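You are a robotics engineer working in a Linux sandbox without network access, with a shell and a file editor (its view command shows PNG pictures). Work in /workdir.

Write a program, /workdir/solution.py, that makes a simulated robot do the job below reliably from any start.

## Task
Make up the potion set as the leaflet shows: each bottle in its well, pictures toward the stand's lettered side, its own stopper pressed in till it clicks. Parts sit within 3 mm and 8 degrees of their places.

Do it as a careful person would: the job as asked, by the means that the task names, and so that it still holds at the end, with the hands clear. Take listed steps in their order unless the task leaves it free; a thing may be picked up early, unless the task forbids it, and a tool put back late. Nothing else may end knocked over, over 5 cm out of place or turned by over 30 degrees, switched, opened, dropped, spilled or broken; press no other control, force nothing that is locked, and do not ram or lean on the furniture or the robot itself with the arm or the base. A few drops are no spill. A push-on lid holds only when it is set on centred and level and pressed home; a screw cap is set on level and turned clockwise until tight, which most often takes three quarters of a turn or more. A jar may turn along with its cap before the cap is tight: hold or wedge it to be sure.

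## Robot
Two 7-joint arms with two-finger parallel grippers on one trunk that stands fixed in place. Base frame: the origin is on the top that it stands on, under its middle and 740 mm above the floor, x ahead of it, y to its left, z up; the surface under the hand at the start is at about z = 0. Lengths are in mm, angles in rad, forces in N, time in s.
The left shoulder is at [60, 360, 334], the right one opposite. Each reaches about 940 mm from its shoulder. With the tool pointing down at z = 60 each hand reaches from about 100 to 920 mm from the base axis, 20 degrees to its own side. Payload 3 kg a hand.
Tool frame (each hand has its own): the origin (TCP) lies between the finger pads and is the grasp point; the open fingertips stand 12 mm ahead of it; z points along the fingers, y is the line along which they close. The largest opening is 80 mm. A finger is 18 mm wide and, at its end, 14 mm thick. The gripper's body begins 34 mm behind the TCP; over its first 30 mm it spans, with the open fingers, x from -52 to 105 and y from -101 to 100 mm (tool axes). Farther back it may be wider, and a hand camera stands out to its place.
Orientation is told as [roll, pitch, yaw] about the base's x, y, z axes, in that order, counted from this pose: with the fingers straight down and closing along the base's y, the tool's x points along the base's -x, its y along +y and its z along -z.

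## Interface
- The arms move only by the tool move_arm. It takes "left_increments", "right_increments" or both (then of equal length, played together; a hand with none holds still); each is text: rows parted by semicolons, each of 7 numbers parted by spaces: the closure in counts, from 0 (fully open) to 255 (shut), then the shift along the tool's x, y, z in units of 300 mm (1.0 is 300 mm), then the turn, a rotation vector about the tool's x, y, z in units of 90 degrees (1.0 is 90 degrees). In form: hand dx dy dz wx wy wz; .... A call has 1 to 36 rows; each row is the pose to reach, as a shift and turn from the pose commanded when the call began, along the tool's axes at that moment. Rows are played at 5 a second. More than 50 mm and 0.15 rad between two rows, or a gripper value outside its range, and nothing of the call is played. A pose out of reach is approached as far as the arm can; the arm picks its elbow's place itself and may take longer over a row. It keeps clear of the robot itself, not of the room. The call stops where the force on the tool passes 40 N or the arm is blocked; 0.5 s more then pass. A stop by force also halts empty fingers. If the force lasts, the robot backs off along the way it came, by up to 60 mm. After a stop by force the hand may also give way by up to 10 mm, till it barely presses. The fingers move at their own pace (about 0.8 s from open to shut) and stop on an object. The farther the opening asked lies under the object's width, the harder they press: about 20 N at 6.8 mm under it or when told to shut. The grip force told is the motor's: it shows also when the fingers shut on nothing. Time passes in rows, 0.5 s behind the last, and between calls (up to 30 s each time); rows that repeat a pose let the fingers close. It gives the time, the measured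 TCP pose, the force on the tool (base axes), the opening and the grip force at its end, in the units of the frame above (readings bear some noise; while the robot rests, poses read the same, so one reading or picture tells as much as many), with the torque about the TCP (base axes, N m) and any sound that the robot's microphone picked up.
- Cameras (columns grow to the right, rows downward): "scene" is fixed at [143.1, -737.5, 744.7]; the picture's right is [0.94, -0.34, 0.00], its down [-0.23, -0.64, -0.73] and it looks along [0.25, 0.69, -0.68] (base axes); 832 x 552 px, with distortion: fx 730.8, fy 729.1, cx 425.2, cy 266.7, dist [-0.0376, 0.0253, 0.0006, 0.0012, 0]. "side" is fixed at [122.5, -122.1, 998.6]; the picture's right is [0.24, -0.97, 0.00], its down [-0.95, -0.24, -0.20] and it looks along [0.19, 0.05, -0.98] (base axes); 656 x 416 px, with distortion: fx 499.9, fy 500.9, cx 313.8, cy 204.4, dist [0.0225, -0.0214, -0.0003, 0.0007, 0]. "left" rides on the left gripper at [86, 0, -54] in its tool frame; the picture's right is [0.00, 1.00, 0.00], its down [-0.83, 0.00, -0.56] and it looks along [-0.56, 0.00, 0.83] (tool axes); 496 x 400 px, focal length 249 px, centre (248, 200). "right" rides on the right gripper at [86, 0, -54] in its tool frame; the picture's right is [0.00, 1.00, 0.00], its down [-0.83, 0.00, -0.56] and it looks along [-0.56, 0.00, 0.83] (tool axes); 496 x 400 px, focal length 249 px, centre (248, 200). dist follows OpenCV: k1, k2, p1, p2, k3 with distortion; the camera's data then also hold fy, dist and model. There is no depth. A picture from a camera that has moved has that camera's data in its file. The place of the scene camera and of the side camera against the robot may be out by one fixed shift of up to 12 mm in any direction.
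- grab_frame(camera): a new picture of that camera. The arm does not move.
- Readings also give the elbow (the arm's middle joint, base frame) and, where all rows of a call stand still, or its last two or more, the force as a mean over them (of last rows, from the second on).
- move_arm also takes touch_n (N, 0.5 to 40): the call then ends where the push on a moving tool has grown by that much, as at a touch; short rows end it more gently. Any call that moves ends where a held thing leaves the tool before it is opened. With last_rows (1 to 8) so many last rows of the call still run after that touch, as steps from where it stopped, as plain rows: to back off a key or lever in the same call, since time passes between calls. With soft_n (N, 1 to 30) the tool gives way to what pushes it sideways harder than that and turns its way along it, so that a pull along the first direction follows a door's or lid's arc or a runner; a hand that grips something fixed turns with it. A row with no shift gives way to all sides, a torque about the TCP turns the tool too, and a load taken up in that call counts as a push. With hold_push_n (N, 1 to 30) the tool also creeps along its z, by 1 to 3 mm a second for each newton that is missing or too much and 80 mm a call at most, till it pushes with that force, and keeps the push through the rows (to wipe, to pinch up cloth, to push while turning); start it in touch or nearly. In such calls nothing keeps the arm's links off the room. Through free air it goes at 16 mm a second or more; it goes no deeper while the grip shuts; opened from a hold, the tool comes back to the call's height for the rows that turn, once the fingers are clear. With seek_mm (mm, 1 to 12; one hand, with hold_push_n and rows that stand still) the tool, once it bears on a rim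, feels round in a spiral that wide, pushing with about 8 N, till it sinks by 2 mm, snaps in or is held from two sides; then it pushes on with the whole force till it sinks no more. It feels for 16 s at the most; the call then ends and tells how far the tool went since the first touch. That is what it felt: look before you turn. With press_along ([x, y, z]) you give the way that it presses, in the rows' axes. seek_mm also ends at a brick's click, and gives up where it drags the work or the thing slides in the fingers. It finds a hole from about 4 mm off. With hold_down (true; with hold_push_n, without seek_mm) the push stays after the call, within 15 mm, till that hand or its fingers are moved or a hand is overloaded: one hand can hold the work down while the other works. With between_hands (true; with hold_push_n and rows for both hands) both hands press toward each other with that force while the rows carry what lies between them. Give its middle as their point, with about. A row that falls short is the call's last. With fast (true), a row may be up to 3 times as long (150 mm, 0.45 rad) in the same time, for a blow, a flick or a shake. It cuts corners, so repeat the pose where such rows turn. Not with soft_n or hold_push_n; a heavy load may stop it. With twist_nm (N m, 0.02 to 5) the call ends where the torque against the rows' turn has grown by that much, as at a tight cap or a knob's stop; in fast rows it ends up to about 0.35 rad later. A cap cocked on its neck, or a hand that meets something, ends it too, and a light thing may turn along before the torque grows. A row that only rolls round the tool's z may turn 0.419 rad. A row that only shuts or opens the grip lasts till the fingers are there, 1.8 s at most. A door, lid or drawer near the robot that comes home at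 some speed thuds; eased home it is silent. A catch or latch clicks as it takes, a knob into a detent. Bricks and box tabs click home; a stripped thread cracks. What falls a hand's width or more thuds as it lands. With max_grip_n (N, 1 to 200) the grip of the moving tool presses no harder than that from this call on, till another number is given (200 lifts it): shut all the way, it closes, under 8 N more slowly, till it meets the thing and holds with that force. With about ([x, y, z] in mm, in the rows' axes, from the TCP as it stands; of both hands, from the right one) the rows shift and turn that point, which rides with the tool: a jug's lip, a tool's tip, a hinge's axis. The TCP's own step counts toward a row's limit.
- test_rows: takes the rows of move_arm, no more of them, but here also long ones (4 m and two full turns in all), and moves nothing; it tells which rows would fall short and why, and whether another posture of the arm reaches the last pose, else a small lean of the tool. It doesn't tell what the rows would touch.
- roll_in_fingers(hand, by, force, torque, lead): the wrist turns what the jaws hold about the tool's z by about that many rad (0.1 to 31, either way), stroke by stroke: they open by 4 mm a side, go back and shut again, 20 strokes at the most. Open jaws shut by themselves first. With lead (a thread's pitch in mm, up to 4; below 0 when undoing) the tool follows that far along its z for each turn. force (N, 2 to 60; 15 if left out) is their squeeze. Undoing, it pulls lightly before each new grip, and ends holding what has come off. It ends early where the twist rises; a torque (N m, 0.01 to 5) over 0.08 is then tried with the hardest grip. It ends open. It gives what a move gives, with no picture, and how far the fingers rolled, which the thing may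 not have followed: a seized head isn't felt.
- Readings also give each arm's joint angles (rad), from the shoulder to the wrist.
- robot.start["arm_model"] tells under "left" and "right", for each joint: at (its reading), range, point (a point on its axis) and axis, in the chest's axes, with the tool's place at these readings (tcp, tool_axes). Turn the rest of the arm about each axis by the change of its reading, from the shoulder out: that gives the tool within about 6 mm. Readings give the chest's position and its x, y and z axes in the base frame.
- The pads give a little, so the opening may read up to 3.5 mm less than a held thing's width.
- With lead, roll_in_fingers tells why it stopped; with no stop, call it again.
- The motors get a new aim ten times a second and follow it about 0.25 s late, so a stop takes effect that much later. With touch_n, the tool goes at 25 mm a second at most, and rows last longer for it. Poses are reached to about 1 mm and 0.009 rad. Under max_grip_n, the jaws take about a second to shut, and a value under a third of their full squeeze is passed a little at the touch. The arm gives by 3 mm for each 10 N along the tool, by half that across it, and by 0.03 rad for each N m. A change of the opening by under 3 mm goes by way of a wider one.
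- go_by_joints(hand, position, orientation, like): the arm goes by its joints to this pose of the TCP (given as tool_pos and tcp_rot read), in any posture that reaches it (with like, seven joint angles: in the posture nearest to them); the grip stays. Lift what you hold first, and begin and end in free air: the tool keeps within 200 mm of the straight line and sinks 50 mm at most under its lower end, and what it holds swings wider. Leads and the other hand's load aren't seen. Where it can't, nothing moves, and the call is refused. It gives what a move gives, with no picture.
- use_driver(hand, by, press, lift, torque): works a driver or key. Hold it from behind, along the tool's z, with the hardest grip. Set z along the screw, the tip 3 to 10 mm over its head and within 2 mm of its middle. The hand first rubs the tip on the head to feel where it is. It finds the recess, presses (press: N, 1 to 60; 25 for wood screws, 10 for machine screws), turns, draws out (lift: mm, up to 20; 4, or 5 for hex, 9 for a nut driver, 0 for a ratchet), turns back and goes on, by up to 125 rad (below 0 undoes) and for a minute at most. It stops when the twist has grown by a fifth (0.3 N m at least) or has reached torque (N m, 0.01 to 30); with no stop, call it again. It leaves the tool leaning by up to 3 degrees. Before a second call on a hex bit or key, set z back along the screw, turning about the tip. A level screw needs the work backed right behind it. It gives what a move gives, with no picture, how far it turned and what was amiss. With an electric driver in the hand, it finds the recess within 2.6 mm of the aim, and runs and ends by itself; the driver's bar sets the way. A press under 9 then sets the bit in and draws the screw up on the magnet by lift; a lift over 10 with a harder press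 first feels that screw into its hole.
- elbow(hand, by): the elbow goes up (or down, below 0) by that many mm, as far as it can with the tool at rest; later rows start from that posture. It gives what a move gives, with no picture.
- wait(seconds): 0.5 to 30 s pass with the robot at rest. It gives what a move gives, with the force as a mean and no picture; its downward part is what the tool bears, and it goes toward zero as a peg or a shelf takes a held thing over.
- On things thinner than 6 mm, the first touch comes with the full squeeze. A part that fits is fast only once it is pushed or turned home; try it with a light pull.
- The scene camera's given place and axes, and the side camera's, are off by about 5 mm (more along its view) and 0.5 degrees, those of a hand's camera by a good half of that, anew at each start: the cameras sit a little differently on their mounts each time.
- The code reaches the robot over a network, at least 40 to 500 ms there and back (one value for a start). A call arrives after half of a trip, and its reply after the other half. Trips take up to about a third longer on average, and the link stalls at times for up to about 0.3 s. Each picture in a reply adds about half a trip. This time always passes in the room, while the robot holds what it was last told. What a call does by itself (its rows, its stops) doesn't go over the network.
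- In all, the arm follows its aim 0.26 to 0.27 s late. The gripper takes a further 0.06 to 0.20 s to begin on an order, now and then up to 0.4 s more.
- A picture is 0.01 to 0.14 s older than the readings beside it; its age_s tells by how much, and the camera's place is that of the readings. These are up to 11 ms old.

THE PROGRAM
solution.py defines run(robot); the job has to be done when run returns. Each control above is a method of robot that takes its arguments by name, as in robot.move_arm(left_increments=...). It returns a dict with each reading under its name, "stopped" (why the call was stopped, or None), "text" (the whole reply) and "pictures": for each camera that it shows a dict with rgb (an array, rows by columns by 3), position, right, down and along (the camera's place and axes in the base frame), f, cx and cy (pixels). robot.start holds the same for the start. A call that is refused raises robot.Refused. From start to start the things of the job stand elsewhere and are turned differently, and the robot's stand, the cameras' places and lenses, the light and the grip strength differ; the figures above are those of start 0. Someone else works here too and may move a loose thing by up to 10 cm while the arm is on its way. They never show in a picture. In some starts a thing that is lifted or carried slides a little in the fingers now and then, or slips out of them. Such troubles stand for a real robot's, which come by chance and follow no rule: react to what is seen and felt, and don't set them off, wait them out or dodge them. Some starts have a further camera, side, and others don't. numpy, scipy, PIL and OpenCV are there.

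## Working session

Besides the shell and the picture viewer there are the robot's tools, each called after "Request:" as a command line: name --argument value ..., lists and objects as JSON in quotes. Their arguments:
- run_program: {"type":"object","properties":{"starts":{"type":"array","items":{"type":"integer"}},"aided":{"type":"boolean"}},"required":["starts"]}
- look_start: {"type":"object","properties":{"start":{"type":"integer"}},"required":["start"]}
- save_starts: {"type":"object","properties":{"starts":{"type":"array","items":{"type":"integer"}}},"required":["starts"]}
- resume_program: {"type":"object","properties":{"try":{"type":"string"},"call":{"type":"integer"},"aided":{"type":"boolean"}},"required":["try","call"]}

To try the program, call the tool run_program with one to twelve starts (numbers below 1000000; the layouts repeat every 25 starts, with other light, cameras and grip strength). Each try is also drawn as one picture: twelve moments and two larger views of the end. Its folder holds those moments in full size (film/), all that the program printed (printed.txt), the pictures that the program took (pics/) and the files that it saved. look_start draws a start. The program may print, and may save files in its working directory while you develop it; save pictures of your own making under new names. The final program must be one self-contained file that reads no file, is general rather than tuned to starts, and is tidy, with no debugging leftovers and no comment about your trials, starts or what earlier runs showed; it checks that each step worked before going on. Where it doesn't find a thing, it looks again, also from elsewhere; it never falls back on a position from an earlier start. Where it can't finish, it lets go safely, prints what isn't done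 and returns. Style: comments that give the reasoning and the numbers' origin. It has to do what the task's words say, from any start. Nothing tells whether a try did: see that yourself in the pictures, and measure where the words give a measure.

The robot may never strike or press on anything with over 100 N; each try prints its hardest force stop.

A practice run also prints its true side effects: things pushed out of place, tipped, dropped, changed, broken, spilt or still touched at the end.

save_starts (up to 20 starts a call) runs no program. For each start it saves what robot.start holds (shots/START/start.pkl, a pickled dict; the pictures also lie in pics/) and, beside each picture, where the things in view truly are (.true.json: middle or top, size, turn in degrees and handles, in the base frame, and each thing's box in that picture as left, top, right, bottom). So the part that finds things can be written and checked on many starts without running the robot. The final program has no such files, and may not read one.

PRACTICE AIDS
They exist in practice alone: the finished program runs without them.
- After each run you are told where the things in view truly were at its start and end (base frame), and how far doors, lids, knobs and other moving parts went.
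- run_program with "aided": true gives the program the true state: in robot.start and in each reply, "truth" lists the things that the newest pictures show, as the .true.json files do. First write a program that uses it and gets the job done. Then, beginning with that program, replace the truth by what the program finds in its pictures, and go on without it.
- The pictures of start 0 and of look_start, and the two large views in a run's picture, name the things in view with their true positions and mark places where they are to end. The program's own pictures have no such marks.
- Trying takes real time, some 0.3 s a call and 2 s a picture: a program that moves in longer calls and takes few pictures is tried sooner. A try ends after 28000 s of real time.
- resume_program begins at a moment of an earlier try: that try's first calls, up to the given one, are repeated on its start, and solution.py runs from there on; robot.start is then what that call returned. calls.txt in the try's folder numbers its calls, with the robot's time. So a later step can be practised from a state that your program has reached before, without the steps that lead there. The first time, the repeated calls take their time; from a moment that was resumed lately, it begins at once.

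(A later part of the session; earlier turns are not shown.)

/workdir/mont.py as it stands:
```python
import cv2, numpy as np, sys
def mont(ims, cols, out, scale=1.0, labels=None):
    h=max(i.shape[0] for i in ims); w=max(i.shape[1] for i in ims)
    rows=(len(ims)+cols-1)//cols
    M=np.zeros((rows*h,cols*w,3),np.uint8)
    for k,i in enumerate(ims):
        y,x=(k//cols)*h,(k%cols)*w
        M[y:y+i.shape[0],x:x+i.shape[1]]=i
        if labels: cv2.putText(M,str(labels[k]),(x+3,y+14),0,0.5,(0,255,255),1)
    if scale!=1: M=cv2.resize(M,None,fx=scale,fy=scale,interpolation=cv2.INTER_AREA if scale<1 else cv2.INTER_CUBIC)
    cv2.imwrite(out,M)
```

View /workdir/v/sc0.png

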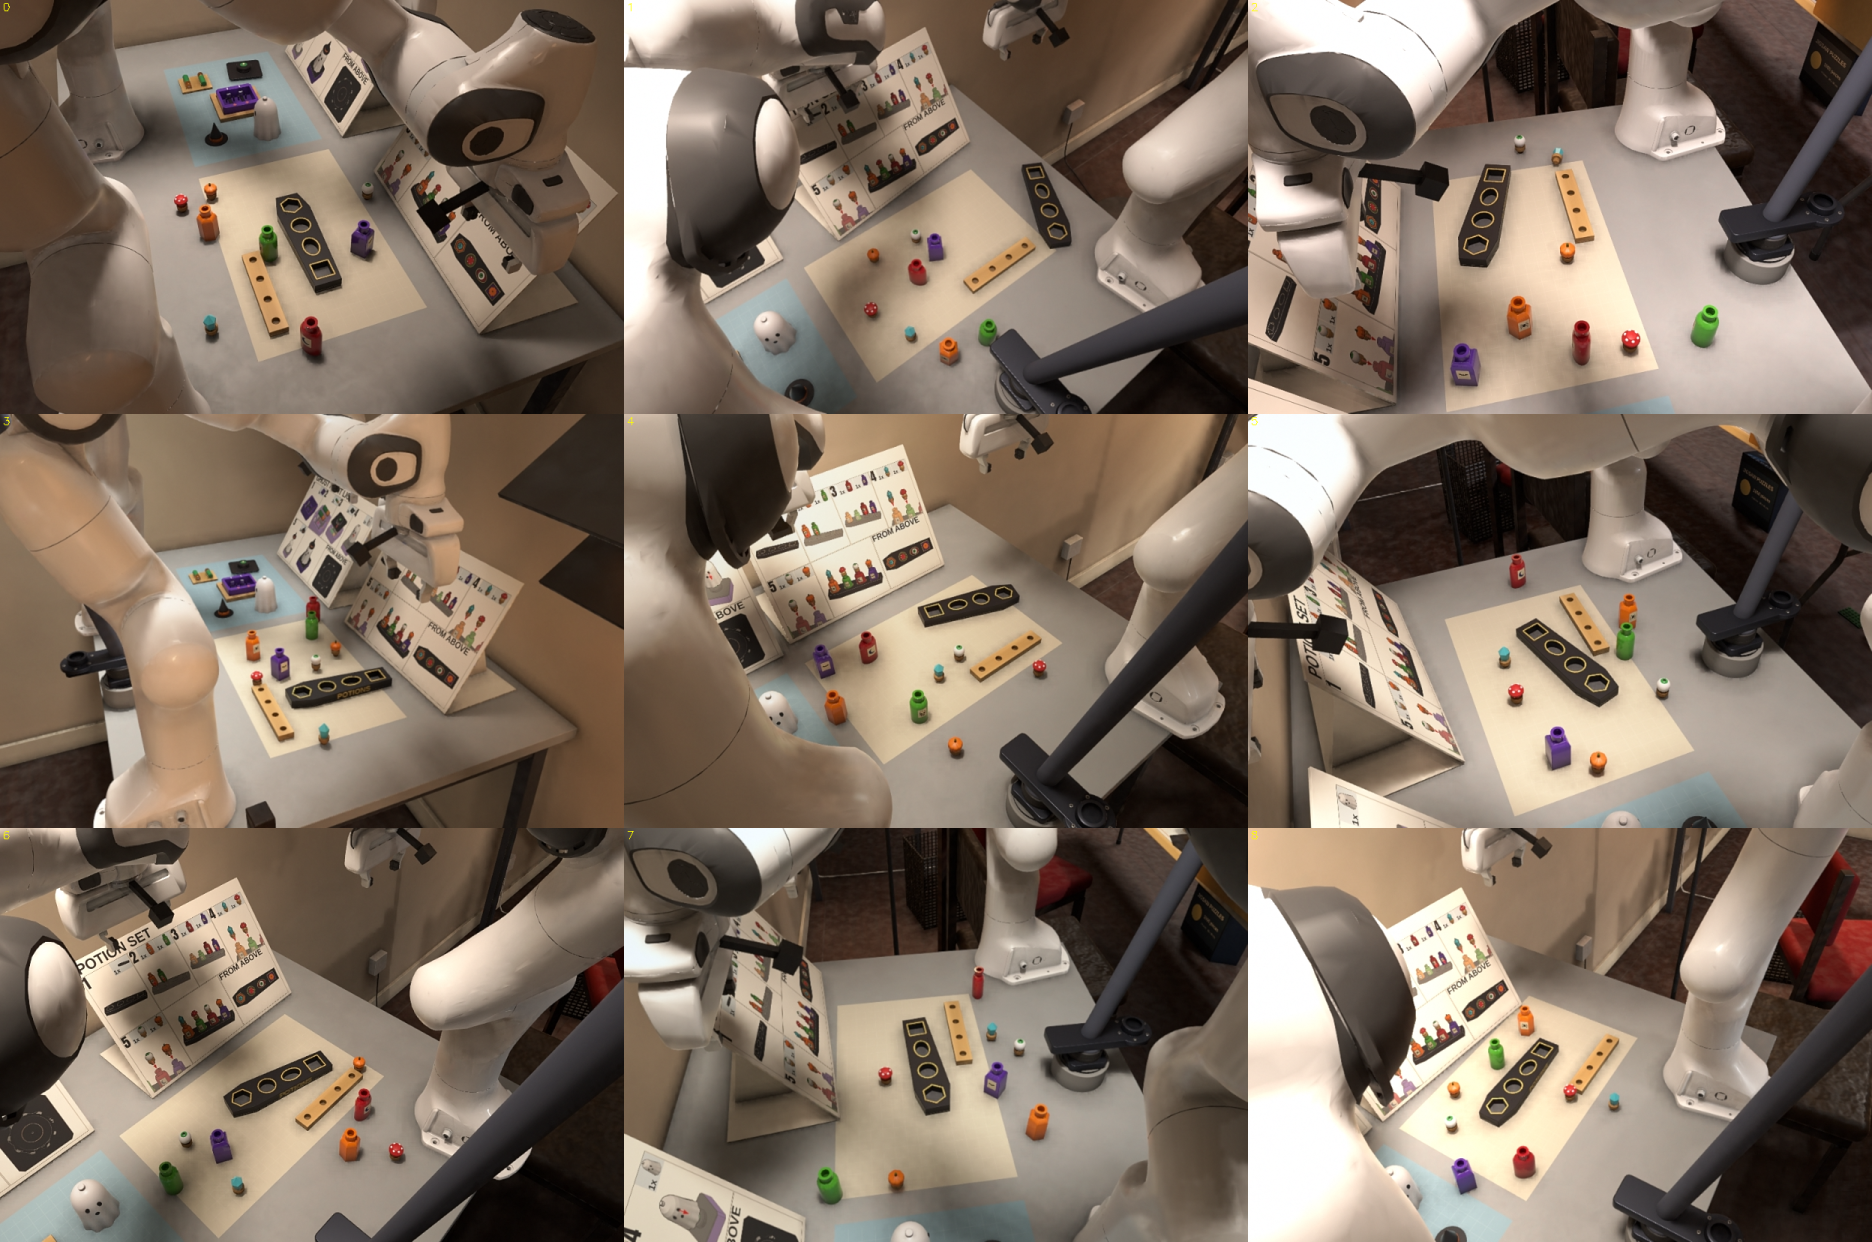

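View /workdir/v/sc9.png

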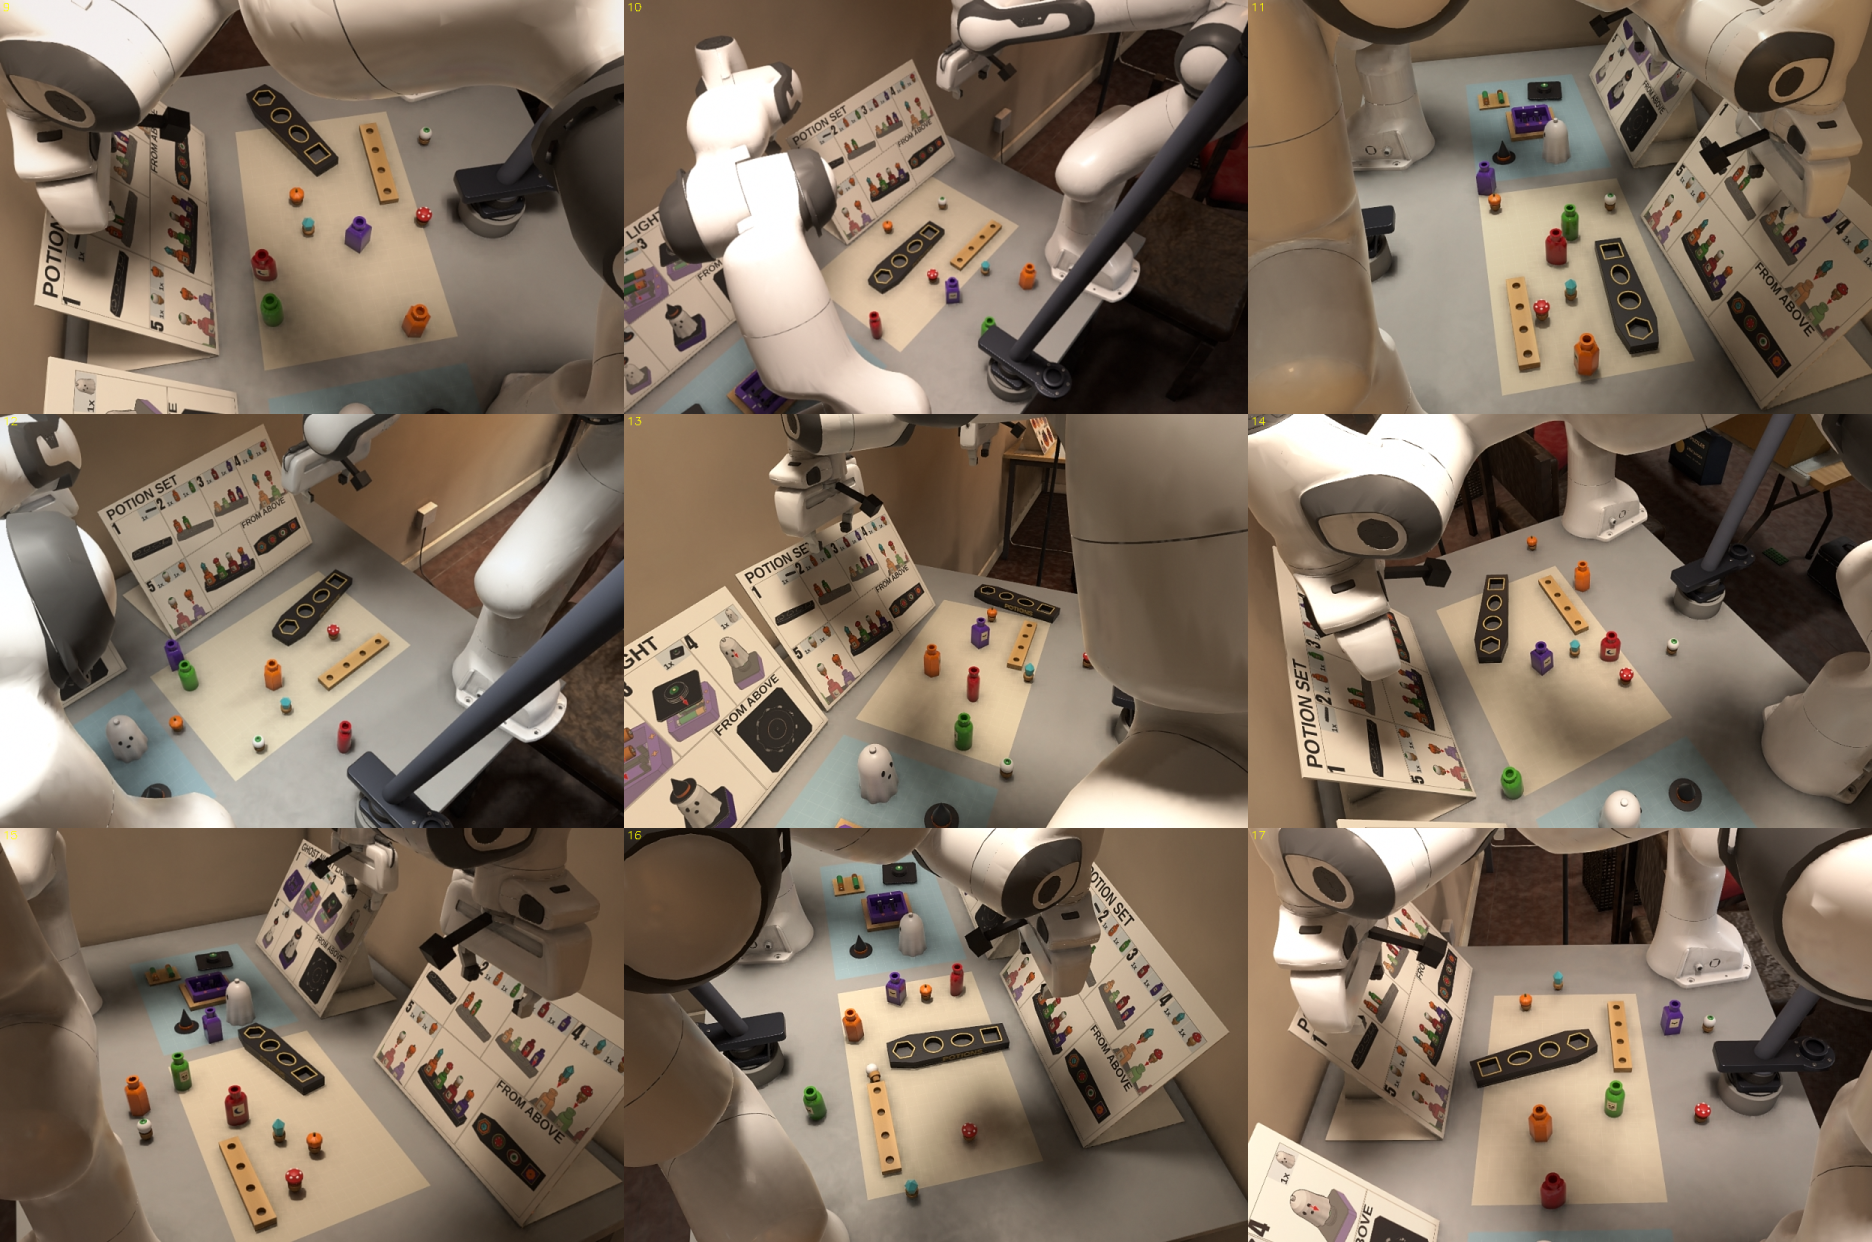

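View /workdir/v/sc18.png

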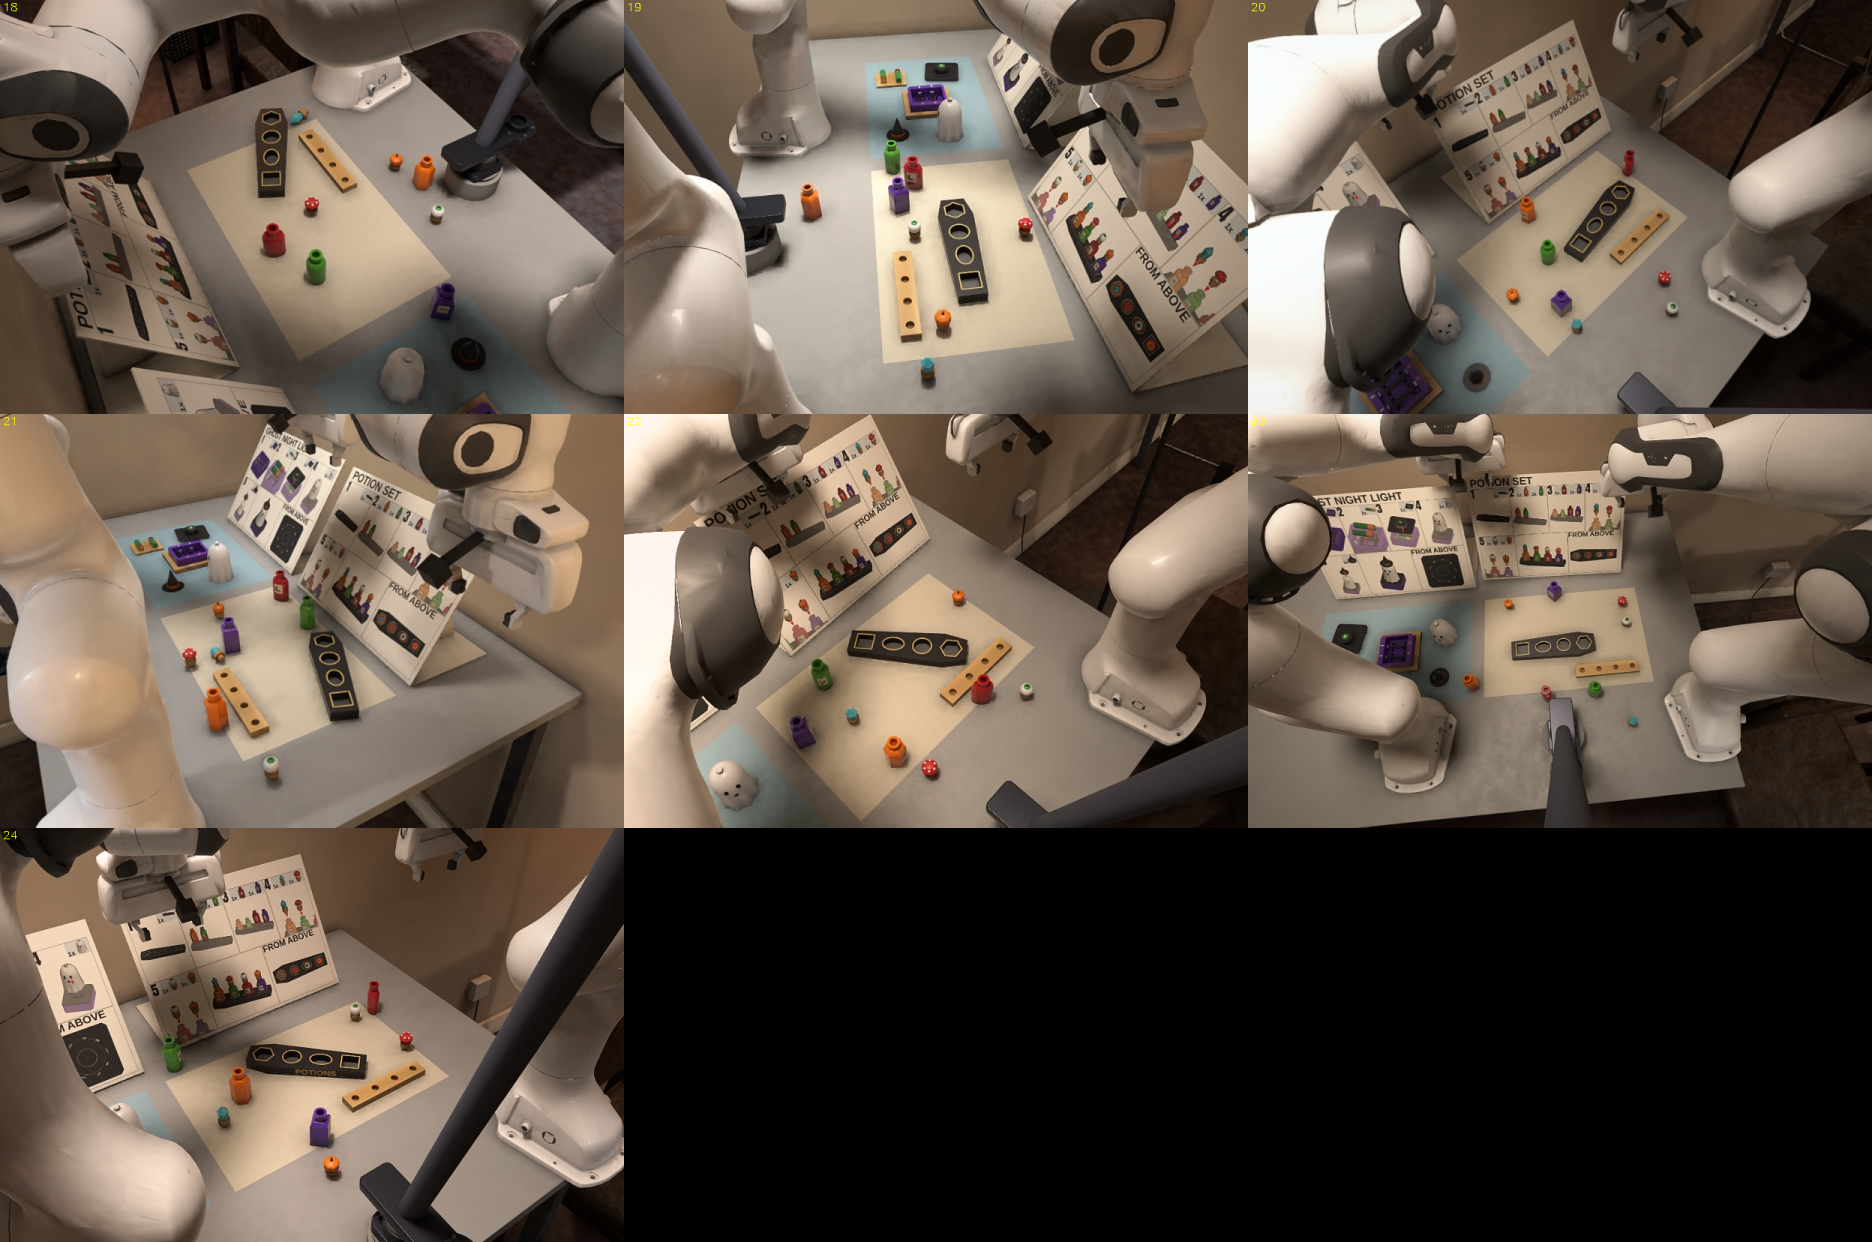

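```bash
cd /workdir; awk '/^[0-9]/{s=$1} /^ /{print s, $0}' v/all.txt > v/all2.txt; grep -v ' 0$' v/all2.txt; echo; grep 'potion stand' v/all2.txt; grep 'leaflet' v/all2.txt | grep -v '645.0, 383' ; grep -v 'potion\|stopper\|leaflet' v/all2.txt | cut -d' ' -f2- | sort | uniq -c; python3 -c "
import pickle
for s in range(25):
    d=pickle.load(open(f'shots/{s}/start.pkl','rb'))
    p=d['pictures']; print(s,p['side']['position'],p['side']['along'],p['side']['f'],p['scene']['f'],p['left']['f'],p['right']['f'], p['side']['rgb'].shape,p['left']['rgb'].shape)
"
```

```text
2      crystal stopper [262.0, -317.0, 10.0] [21.0, 21.0, 49.0] 71.0 94
16      eyeball stopper [210.0, -74.0, 10.0] [23.0, 23.0, 39.0] 14.0 89
18      crystal stopper [199.0, -316.0, 10.0] [21.0, 21.0, 49.0] -73.0 94
21      crystal stopper [274.0, -43.0, 10.0] [21.0, 21.0, 49.0] -86.0 94

0      potion stand [366.0, -97.0, 10.0] [228.0, 66.0, 20.0] -90.0 0
1      potion stand [267.0, -316.0, 10.0] [228.0, 66.0, 20.0] -28.0 0
2      potion stand [414.0, -194.0, 10.0] [228.0, 66.0, 20.0] -107.0 0
3      potion stand [418.0, -168.0, 10.0] [228.0, 66.0, 20.0] -3.0 0
4      potion stand [421.0, -220.0, 10.0] [228.0, 66.0, 20.0] 72.0 0
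5      potion stand [281.0, -100.0, 10.0] [228.0, 66.0, 20.0] -72.0 0
6      potion stand [362.0, -190.0, 10.0] [228.0, 66.0, 20.0] -106.0 0
7      potion stand [287.0, -55.0, 10.0] [228.0, 66.0, 20.0] -85.0 0
8      potion stand [368.0, -163.0, 10.0] [228.0, 66.0, 20.0] -89.0 0
9      potion stand [304.0, -236.0, 10.0] [228.0, 66.0, 20.0] 117.0 0
10      potion stand [368.0, -98.0, 10.0] [228.0, 66.0, 20.0] -89.0 0
11      potion stand [436.0, -158.0, 10.0] [228.0, 66.0, 20.0] 90.0 0
12      potion stand [425.0, -216.0, 10.0] [228.0, 66.0, 20.0] -79.0 0
13      potion stand [318.0, -344.0, 10.0] [228.0, 66.0, 20.0] 168.0 0
14      potion stand [404.0, -169.0, 10.0] [228.0, 66.0, 20.0] -117.0 0
15      potion stand [415.0, -22.0, 10.0] [228.0, 66.0, 20.0] -77.0 0
16      potion stand [357.0, -43.0, 10.0] [228.0, 66.0, 20.0] -1.0 0
17      potion stand [368.0, -78.0, 10.0] [228.0, 66.0, 20.0] 20.0 0
18      potion stand [293.0, -258.0, 10.0] [228.0, 66.0, 20.0] 63.0 0
19      potion stand [366.0, -47.0, 10.0] [228.0, 66.0, 20.0] -90.0 0
20      potion stand [351.0, -250.0, 10.0] [228.0, 66.0, 20.0] 100.0 0
21      potion stand [436.0, -200.0, 10.0] [228.0, 66.0, 20.0] -111.0 0
22      potion stand [392.0, -129.0, 10.0] [228.0, 66.0, 20.0] 37.0 0
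23      potion stand [236.0, 6.0, 10.0] [228.0, 66.0, 20.0] 91.0 0
24      potion stand [393.0, -96.0, 10.0] [228.0, 66.0, 20.0] -132.0 0
0      leaflet [657.0, -171.0, 133.0] [420.0, 193.0, 265.0] -91.0 0
1      leaflet [592.0, -86.0, 133.0] [420.0, 193.0, 265.0] -82.0 0
2      leaflet [661.0, -87.0, 133.0] [420.0, 193.0, 265.0] -91.0 0
3      leaflet [662.0, -115.0, 133.0] [420.0, 193.0, 265.0] -87.0 0
4      leaflet [668.0, -61.0, 133.0] [420.0, 193.0, 265.0] -89.0 0
5      leaflet [595.0, 383.0, 133.0] [420.0, 193.0, 265.0] -90.0 0
5      leaflet [613.0, -162.0, 133.0] [420.0, 193.0, 265.0] -85.0 0
6      leaflet [633.0, -202.0, 133.0] [420.0, 193.0, 265.0] -88.0 0
7      leaflet [566.0, -148.0, 133.0] [420.0, 193.0, 265.0] -84.0 0
7      leaflet [595.0, 433.0, 133.0] [420.0, 193.0, 265.0] -90.0 0
8      leaflet [616.0, -164.0, 133.0] [420.0, 193.0, 265.0] -96.0 0
8      leaflet [645.0, 283.0, 133.0] [420.0, 193.0, 265.0] -90.0 0
9      leaflet [562.0, -45.0, 133.0] [420.0, 193.0, 265.0] -91.0 0
10      leaflet [601.0, -244.0, 133.0] [420.0, 193.0, 265.0] -91.0 0
10      leaflet [645.0, 333.0, 133.0] [420.0, 193.0, 265.0] -90.0 0
11      leaflet [637.0, -178.0, 133.0] [420.0, 193.0, 265.0] -83.0 0
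12      leaflet [662.0, -136.0, 133.0] [420.0, 193.0, 265.0] -85.0 0
13      leaflet [633.0, -64.0, 133.0] [420.0, 193.0, 265.0] -97.0 0
14      leaflet [664.0, -47.0, 133.0] [420.0, 193.0, 265.0] -91.0 0
15      leaflet [645.0, 283.0, 133.0] [420.0, 193.0, 265.0] -90.0 0
15      leaflet [673.0, -309.0, 133.0] [420.0, 193.0, 265.0] -91.0 0
16      leaflet [595.0, 383.0, 133.0] [420.0, 193.0, 265.0] -90.0 0
16      leaflet [615.0, -84.0, 133.0] [420.0, 193.0, 265.0] -88.0 0
17      leaflet [595.0, 433.0, 133.0] [420.0, 193.0, 265.0] -90.0 0
17      leaflet [606.0, -123.0, 133.0] [420.0, 193.0, 265.0] -91.0 0
18      leaflet [595.0, 383.0, 133.0] [420.0, 193.0, 265.0] -90.0 0
18      leaflet [629.0, -97.0, 133.0] [420.0, 193.0, 265.0] -91.0 0
19      leaflet [632.0, -129.0, 133.0] [420.0, 193.0, 265.0] -84.0 0
19      leaflet [645.0, 433.0, 133.0] [420.0, 193.0, 265.0] -90.0 0
20      leaflet [622.0, -269.0, 133.0] [420.0, 193.0, 265.0] -90.0 0
20      leaflet [645.0, 283.0, 133.0] [420.0, 193.0, 265.0] -90.0 0
21      leaflet [634.0, -89.0, 133.0] [420.0, 193.0, 265.0] -90.0 0
22      leaflet [657.0, -165.0, 133.0] [420.0, 193.0, 265.0] -86.0 0
23      leaflet [545.0, 433.0, 133.0] [420.0, 193.0, 265.0] -90.0 0
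23      leaflet [562.0, -11.0, 133.0] [420.0, 193.0, 265.0] -92.0 0
24      leaflet [674.0, -97.0, 133.0] [420.0, 193.0, 265.0] -89.0 0
      2      ghost shade [296.0, 303.0, 48.0] [61.0, 61.0, 96.0] -100.0 0
      1      ghost shade [346.0, 253.0, 48.0] [61.0, 61.0, 96.0] -100.0 0
      3      ghost shade [346.0, 303.0, 48.0] [61.0, 61.0, 96.0] -100.0 0
      3      ghost shade [396.0, 153.0, 48.0] [61.0, 61.0, 96.0] -100.0 0
      2      ghost shade [396.0, 203.0, 48.0] [61.0, 61.0, 96.0] -100.0 0
      9      ghost shade [396.0, 253.0, 48.0] [61.0, 61.0, 96.0] -100.0 0
      2      ghost shade [396.0, 303.0, 48.0] [61.0, 61.0, 96.0] -100.0 0
      1      night light base [311.0, 383.0, 15.0] [88.0, 88.0, 30.0] -90.0 0
      2      night light base [361.0, 283.0, 15.0] [88.0, 88.0, 30.0] -90.0 0
      4      night light base [361.0, 383.0, 15.0] [88.0, 88.0, 30.0] -90.0 0
      1      night light base [361.0, 433.0, 15.0] [88.0, 88.0, 30.0] -90.0 0
      1      witch hat [231.0, 268.0, 23.0] [52.0, 52.0, 46.0] -90.0 0
      2      witch hat [281.0, 168.0, 23.0] [52.0, 52.0, 46.0] -90.0 0
      4      witch hat [281.0, 268.0, 23.0] [52.0, 52.0, 46.0] -90.0 0
      1      witch hat [281.0, 318.0, 23.0] [52.0, 52.0, 46.0] -90.0 0
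0 [ 122.5 -122.1  998.6] [ 0.1897  0.0473 -0.9807] 499.9 730.8 249.2 249.2 (416, 656, 3) (400, 496, 3)
1 [ 330.2 -165.1  987.7] [-0.0413  0.0655 -0.997 ] 565.1 594.5 249.2 249.2 (416, 656, 3) (400, 496, 3)
2 [162.8 -13.8 944.7] [ 0.1644 -0.0678 -0.9841] 428.4 726.7 249.2 249.2 (416, 656, 3) (400, 496, 3)
3 [  56.4 -187.   906.5] [ 0.3903  0.1729 -0.9043] 466.6 730.8 249.2 249.2 (416, 656, 3) (400, 496, 3)
4 [-175.3  -75.6 1292.2] [ 0.4129  0.0066 -0.9108] 575.5 662.3 249.2 249.2 (416, 656, 3) (400, 496, 3)
5 [ 35.6 -57.  979.3] [ 0.3593 -0.0623 -0.9312] 443.2 730.8 249.2 249.2 (416, 656, 3) (400, 496, 3)
6 [ 315.  -269.8 1000.4] [-0.0078  0.1365 -0.9906] 575.5 648.6 249.2 249.2 (416, 656, 3) (400, 496, 3)
7 [  46.7  -51.4 1015.7] [ 0.1546  0.0043 -0.988 ] 459.5 662.3 249.2 249.2 (416, 656, 3) (400, 496, 3)
8 [  89.4 -185.6  995.9] [ 0.2511  0.1302 -0.9592] 575.5 669.7 249.2 249.2 (416, 656, 3) (400, 496, 3)
9 [ -90.1 -108.3 1313.5] [ 0.2767  0.0296 -0.9605] 575.5 730.8 249.2 249.2 (416, 656, 3) (400, 496, 3)
10 [ 292.3   71.4 1000.6] [-0.0654 -0.2173 -0.9739] 575.5 730.8 249.2 249.2 (416, 656, 3) (400, 496, 3)
11 [ 84.9   2.9 981.1] [ 0.1856 -0.0303 -0.9822] 466.7 730.8 249.2 249.2 (416, 656, 3) (400, 496, 3)
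12 [ 345.4   11.8 1086.4] [-0.0374 -0.1287 -0.991 ] 496.7 730.8 249.2 249.2 (416, 656, 3) (400, 496, 3)
13 [ 97.9 -60.3 957.5] [ 0.2247 -0.0445 -0.9734] 538.2 534.8 249.2 249.2 (416, 656, 3) (400, 496, 3)
14 [ 14.5  66.4 934.8] [ 0.3108 -0.2457 -0.9182] 399.7 606.6 249.2 249.2 (416, 656, 3) (400, 496, 3)
15 [136.7 -11.1 976.1] [ 0.212  -0.1419 -0.9669] 383.9 730.8 249.2 249.2 (416, 656, 3) (400, 496, 3)
16 [   33.2 -1176.6   410.8] [ 0.2919  0.9295 -0.2253] 575.5 691.1 249.2 249.2 (416, 656, 3) (400, 496, 3)
17 [-61.1 -66.6 973. ] [ 0.3121  0.0505 -0.9487] 361.8 710.4 249.2 249.2 (416, 656, 3) (400, 496, 3)
18 [  75.6  -16.9 1034.8] [ 0.1442 -0.0143 -0.9894] 397.9 730.8 249.2 249.2 (416, 656, 3) (400, 496, 3)
19 [ 92.7 111.6 994.9] [ 0.1617 -0.2033 -0.9657] 556.7 714.4 249.2 249.2 (416, 656, 3) (400, 496, 3)
20 [ 253.3 -181.  1358.8] [ 0.0102 -0.0083 -0.9999] 575.5 570.5 249.2 249.2 (416, 656, 3) (400, 496, 3)
21 [ 143.9 -167.2  960. ] [ 0.2219  0.1483 -0.9637] 535.1 671.3 249.2 249.2 (416, 656, 3) (400, 496, 3)
22 [ -18.9 -210.9 1278.7] [ 0.2435  0.0772 -0.9668] 575.5 670.6 249.2 249.2 (416, 656, 3) (400, 496, 3)
23 [ 188.8  122.7 1029.6] [-0.0055 -0.1053 -0.9944] 575.5 456.8 249.2 249.2 (416, 656, 3) (400, 496, 3)
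24 [ 141.7 -317.5 1020.8] [ 0.1348  0.2904 -0.9473] 575.5 718.4 249.2 249.2 (416, 656, 3) (400, 496, 3)
```

```bash
cd /workdir; cat > plotall.py <<'E'
import json,glob,cv2,numpy as np
from mont import mont
def truth(s):
    T={}
    for f in glob.glob(f'shots/{s}/pics/*.true.json'):
        for t in json.load(open(f))['things']: T[(t['name'],tuple(t['centre']))]=t
    return list(T.values())
if __name__=='__main__':
    ims=[]
    col={'round':(0,180,0),'square':(200,0,120),'six-sided':(0,140,255),'oval':(0,0,200),'toadstool':(0,0,255),'pumpkin':(0,140,255),'crystal':(200,200,0),'eyeball':(120,120,120),'potion':(0,0,0)}
    for s in range(25):
        im=np.full((340,380,3),255,np.uint8)
        P=lambda x,y:(int((330-y)*0.42),int((720-x)*0.42))
        for y in(360,-360,0): cv2.circle(im,P(60 if y else 0,y),30 if y else 20,(150,150,150),-1)
        for t in truth(s):
            c=t['centre'];a=np.radians(t['yaw']);R=np.array([[np.cos(a),-np.sin(a)],[np.sin(a),np.cos(a)]])
            q=[P(*(np.array(c[:2])+R@(np.array(k)*np.array(t['size'][:2])/2))) for k in[(1,1),(1,-1),(-1,-1),(-1,1)]]
            cv2.polylines(im,[np.array(q)],True,col.get(t['name'].split()[0],(160,160,160)),2 if 'bottle' in t['name'] else 1)
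        ims.append(im)
    mont(ims,5,'v/plan.png',1,list(range(25)))
    P=np.array([t['centre'] for s in range(25) for t in truth(s) if 'bottle' in t['name'] or 'stopper' in t['name']])
    print(len(P),P.min(0),P.max(0))
    for s in range(25):
        T=[t for t in truth(s) if 'bottle' in t['name'] or 'stopper' in t['name']]
        P=np.array([t['centre'][:2] for t in T]); D=np.linalg.norm(P[:,None]-P[None],axis=2)+np.eye(len(P))*999
        print(s,len(T),D.min().round(),np.linalg.norm(P,axis=1).min().round(),np.linalg.norm(P-[60,-360],axis=1).min().round())
E
python3 plotall.py
```

```text
200 [  17. -405.   10.] [531. 225.  35.]
0 8 62.0 181.0 168.0
1 8 54.0 110.0 355.0
2 8 68.0 182.0 207.0
3 8 62.0 275.0 268.0
4 8 66.0 163.0 206.0
5 8 62.0 161.0 222.0
6 8 72.0 223.0 155.0
7 8 65.0 117.0 142.0
8 8 82.0 247.0 198.0
9 8 62.0 117.0 195.0
10 8 65.0 103.0 153.0
11 8 61.0 265.0 295.0
12 8 60.0 149.0 323.0
13 8 92.0 200.0 205.0
14 8 64.0 155.0 180.0
15 8 62.0 155.0 249.0
16 8 60.0 164.0 184.0
17 8 70.0 108.0 216.0
18 8 62.0 95.0 146.0
19 8 68.0 131.0 233.0
20 8 53.0 214.0 162.0
21 8 36.0 226.0 180.0
22 8 62.0 190.0 189.0
23 8 65.0 109.0 193.0
24 8 52.0 160.0 273.0
```

View /workdir/v/plan.png

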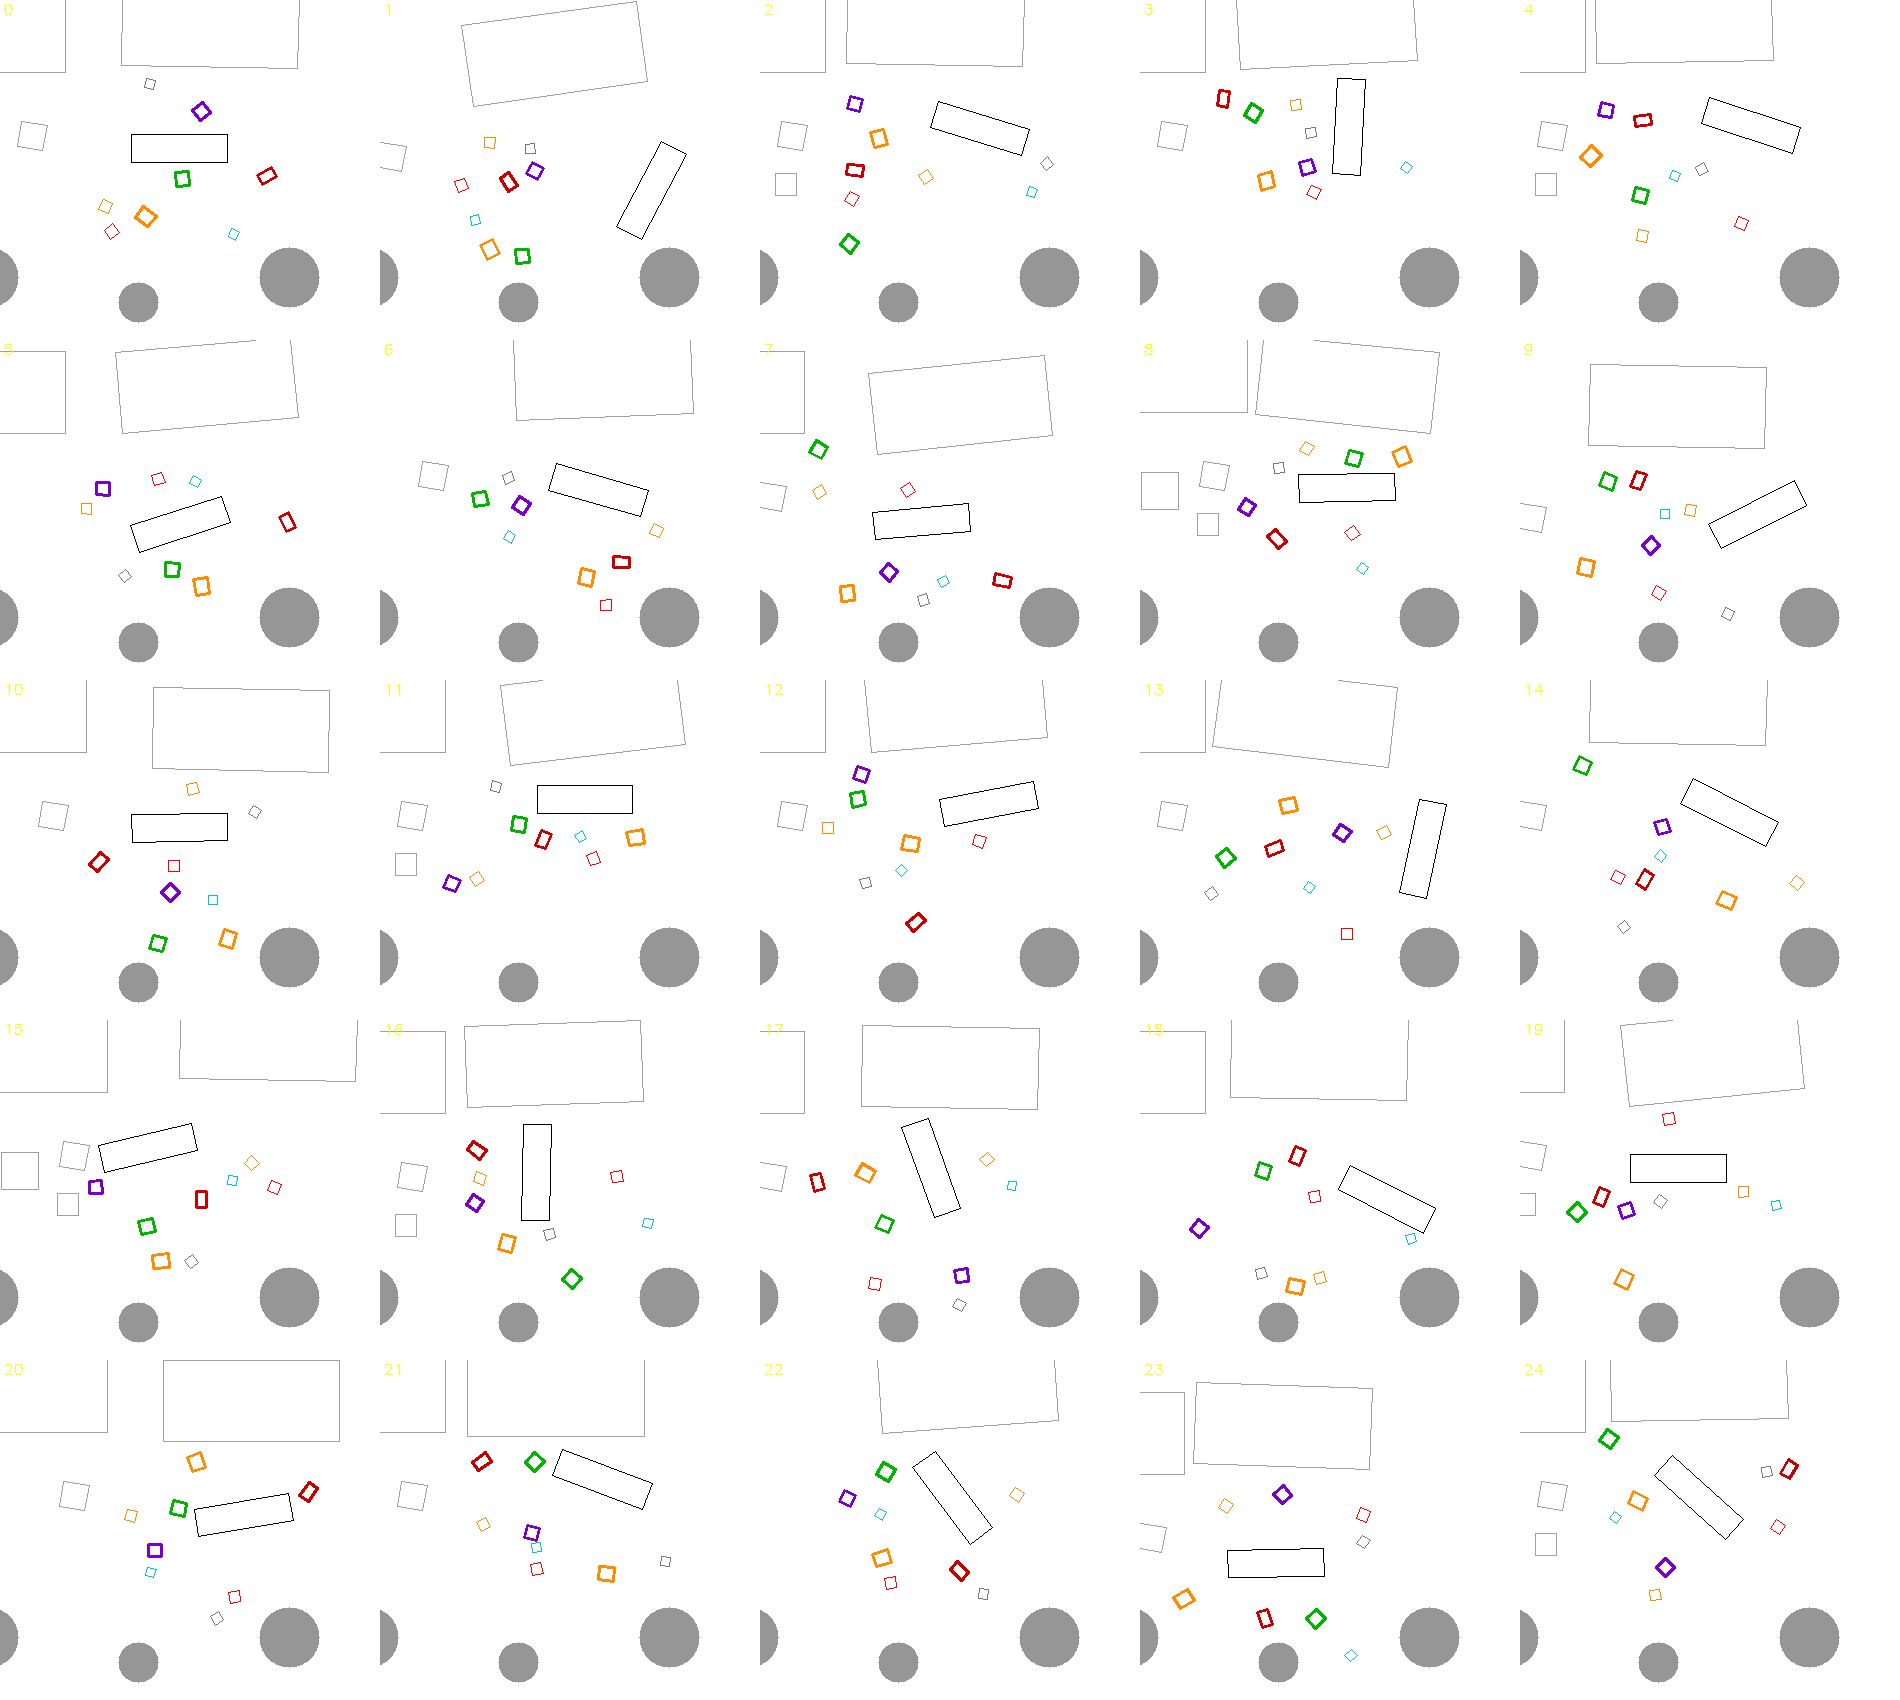

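Request:
look_start --start 18

```text
t: 0.0
left_tool_pos: [667.3, 14.8, 302.2]
left_tcp_rot: [0.0, 0.0, 0.0]
left_wrist_force: [0.1, 0.1, -0.5]
left_moment: [-0.03, -0.01, -0.01]
left_gripper_width: 80.0
left_grip_force: 0.1
left_joint angles: [0.536, 0.496, -0.024, 1.449, 0.012, 1.197, 0.51]
left_elbow: [252.2, 250.4, 575.2]
right_tool_pos: [456.4, -431.6, 343.0]
right_tcp_rot: [0.0, 0.0, 0.0]
right_wrist_force: [-0.8, 0.4, -0.8]
right_moment: [0.02, -0.02, 0.0]
right_gripper_width: 80.0
right_grip_force: 0.0
right_joint angles: [-0.169, -0.452, -0.009, 2.503, -0.005, 1.091, -0.175]
right_elbow: [-1.6, -347.6, 653.9]
chest position: [0.0, 0.1, 334.1]
chest axes: [[1.0, -0.0002, 0.0], [0.0002, 1.0, 0.0], [0.0, 0.0, 1.0]]
pictures: runs/003_start18/pics/000_scene.png, runs/003_start18/pics/000_right.png, runs/003_start18/pics/000_left.png, runs/003_start18/pics/000_side.png
```

View /workdir/runs/003_start18/pics/000_scene.png

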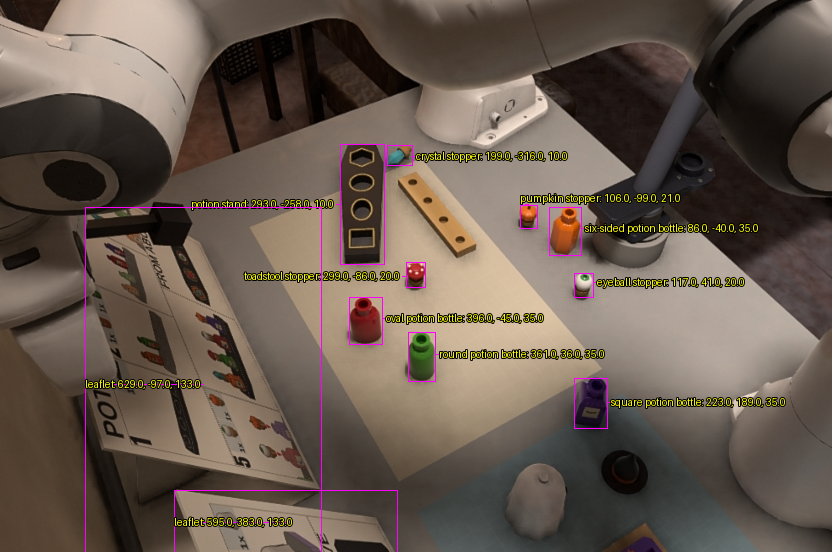

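```bash
cd /workdir; python3 -c "
from mont import *
import pickle
r=[16,18,10,1,17,23]
mont([pickle.load(open(f'shots/{s}/start.pkl','rb'))['pictures']['side']['rgb'][:,:,::-1] for s in r],3,f'v/a.png',1,list(r))
"
```

```text
(no output)
```

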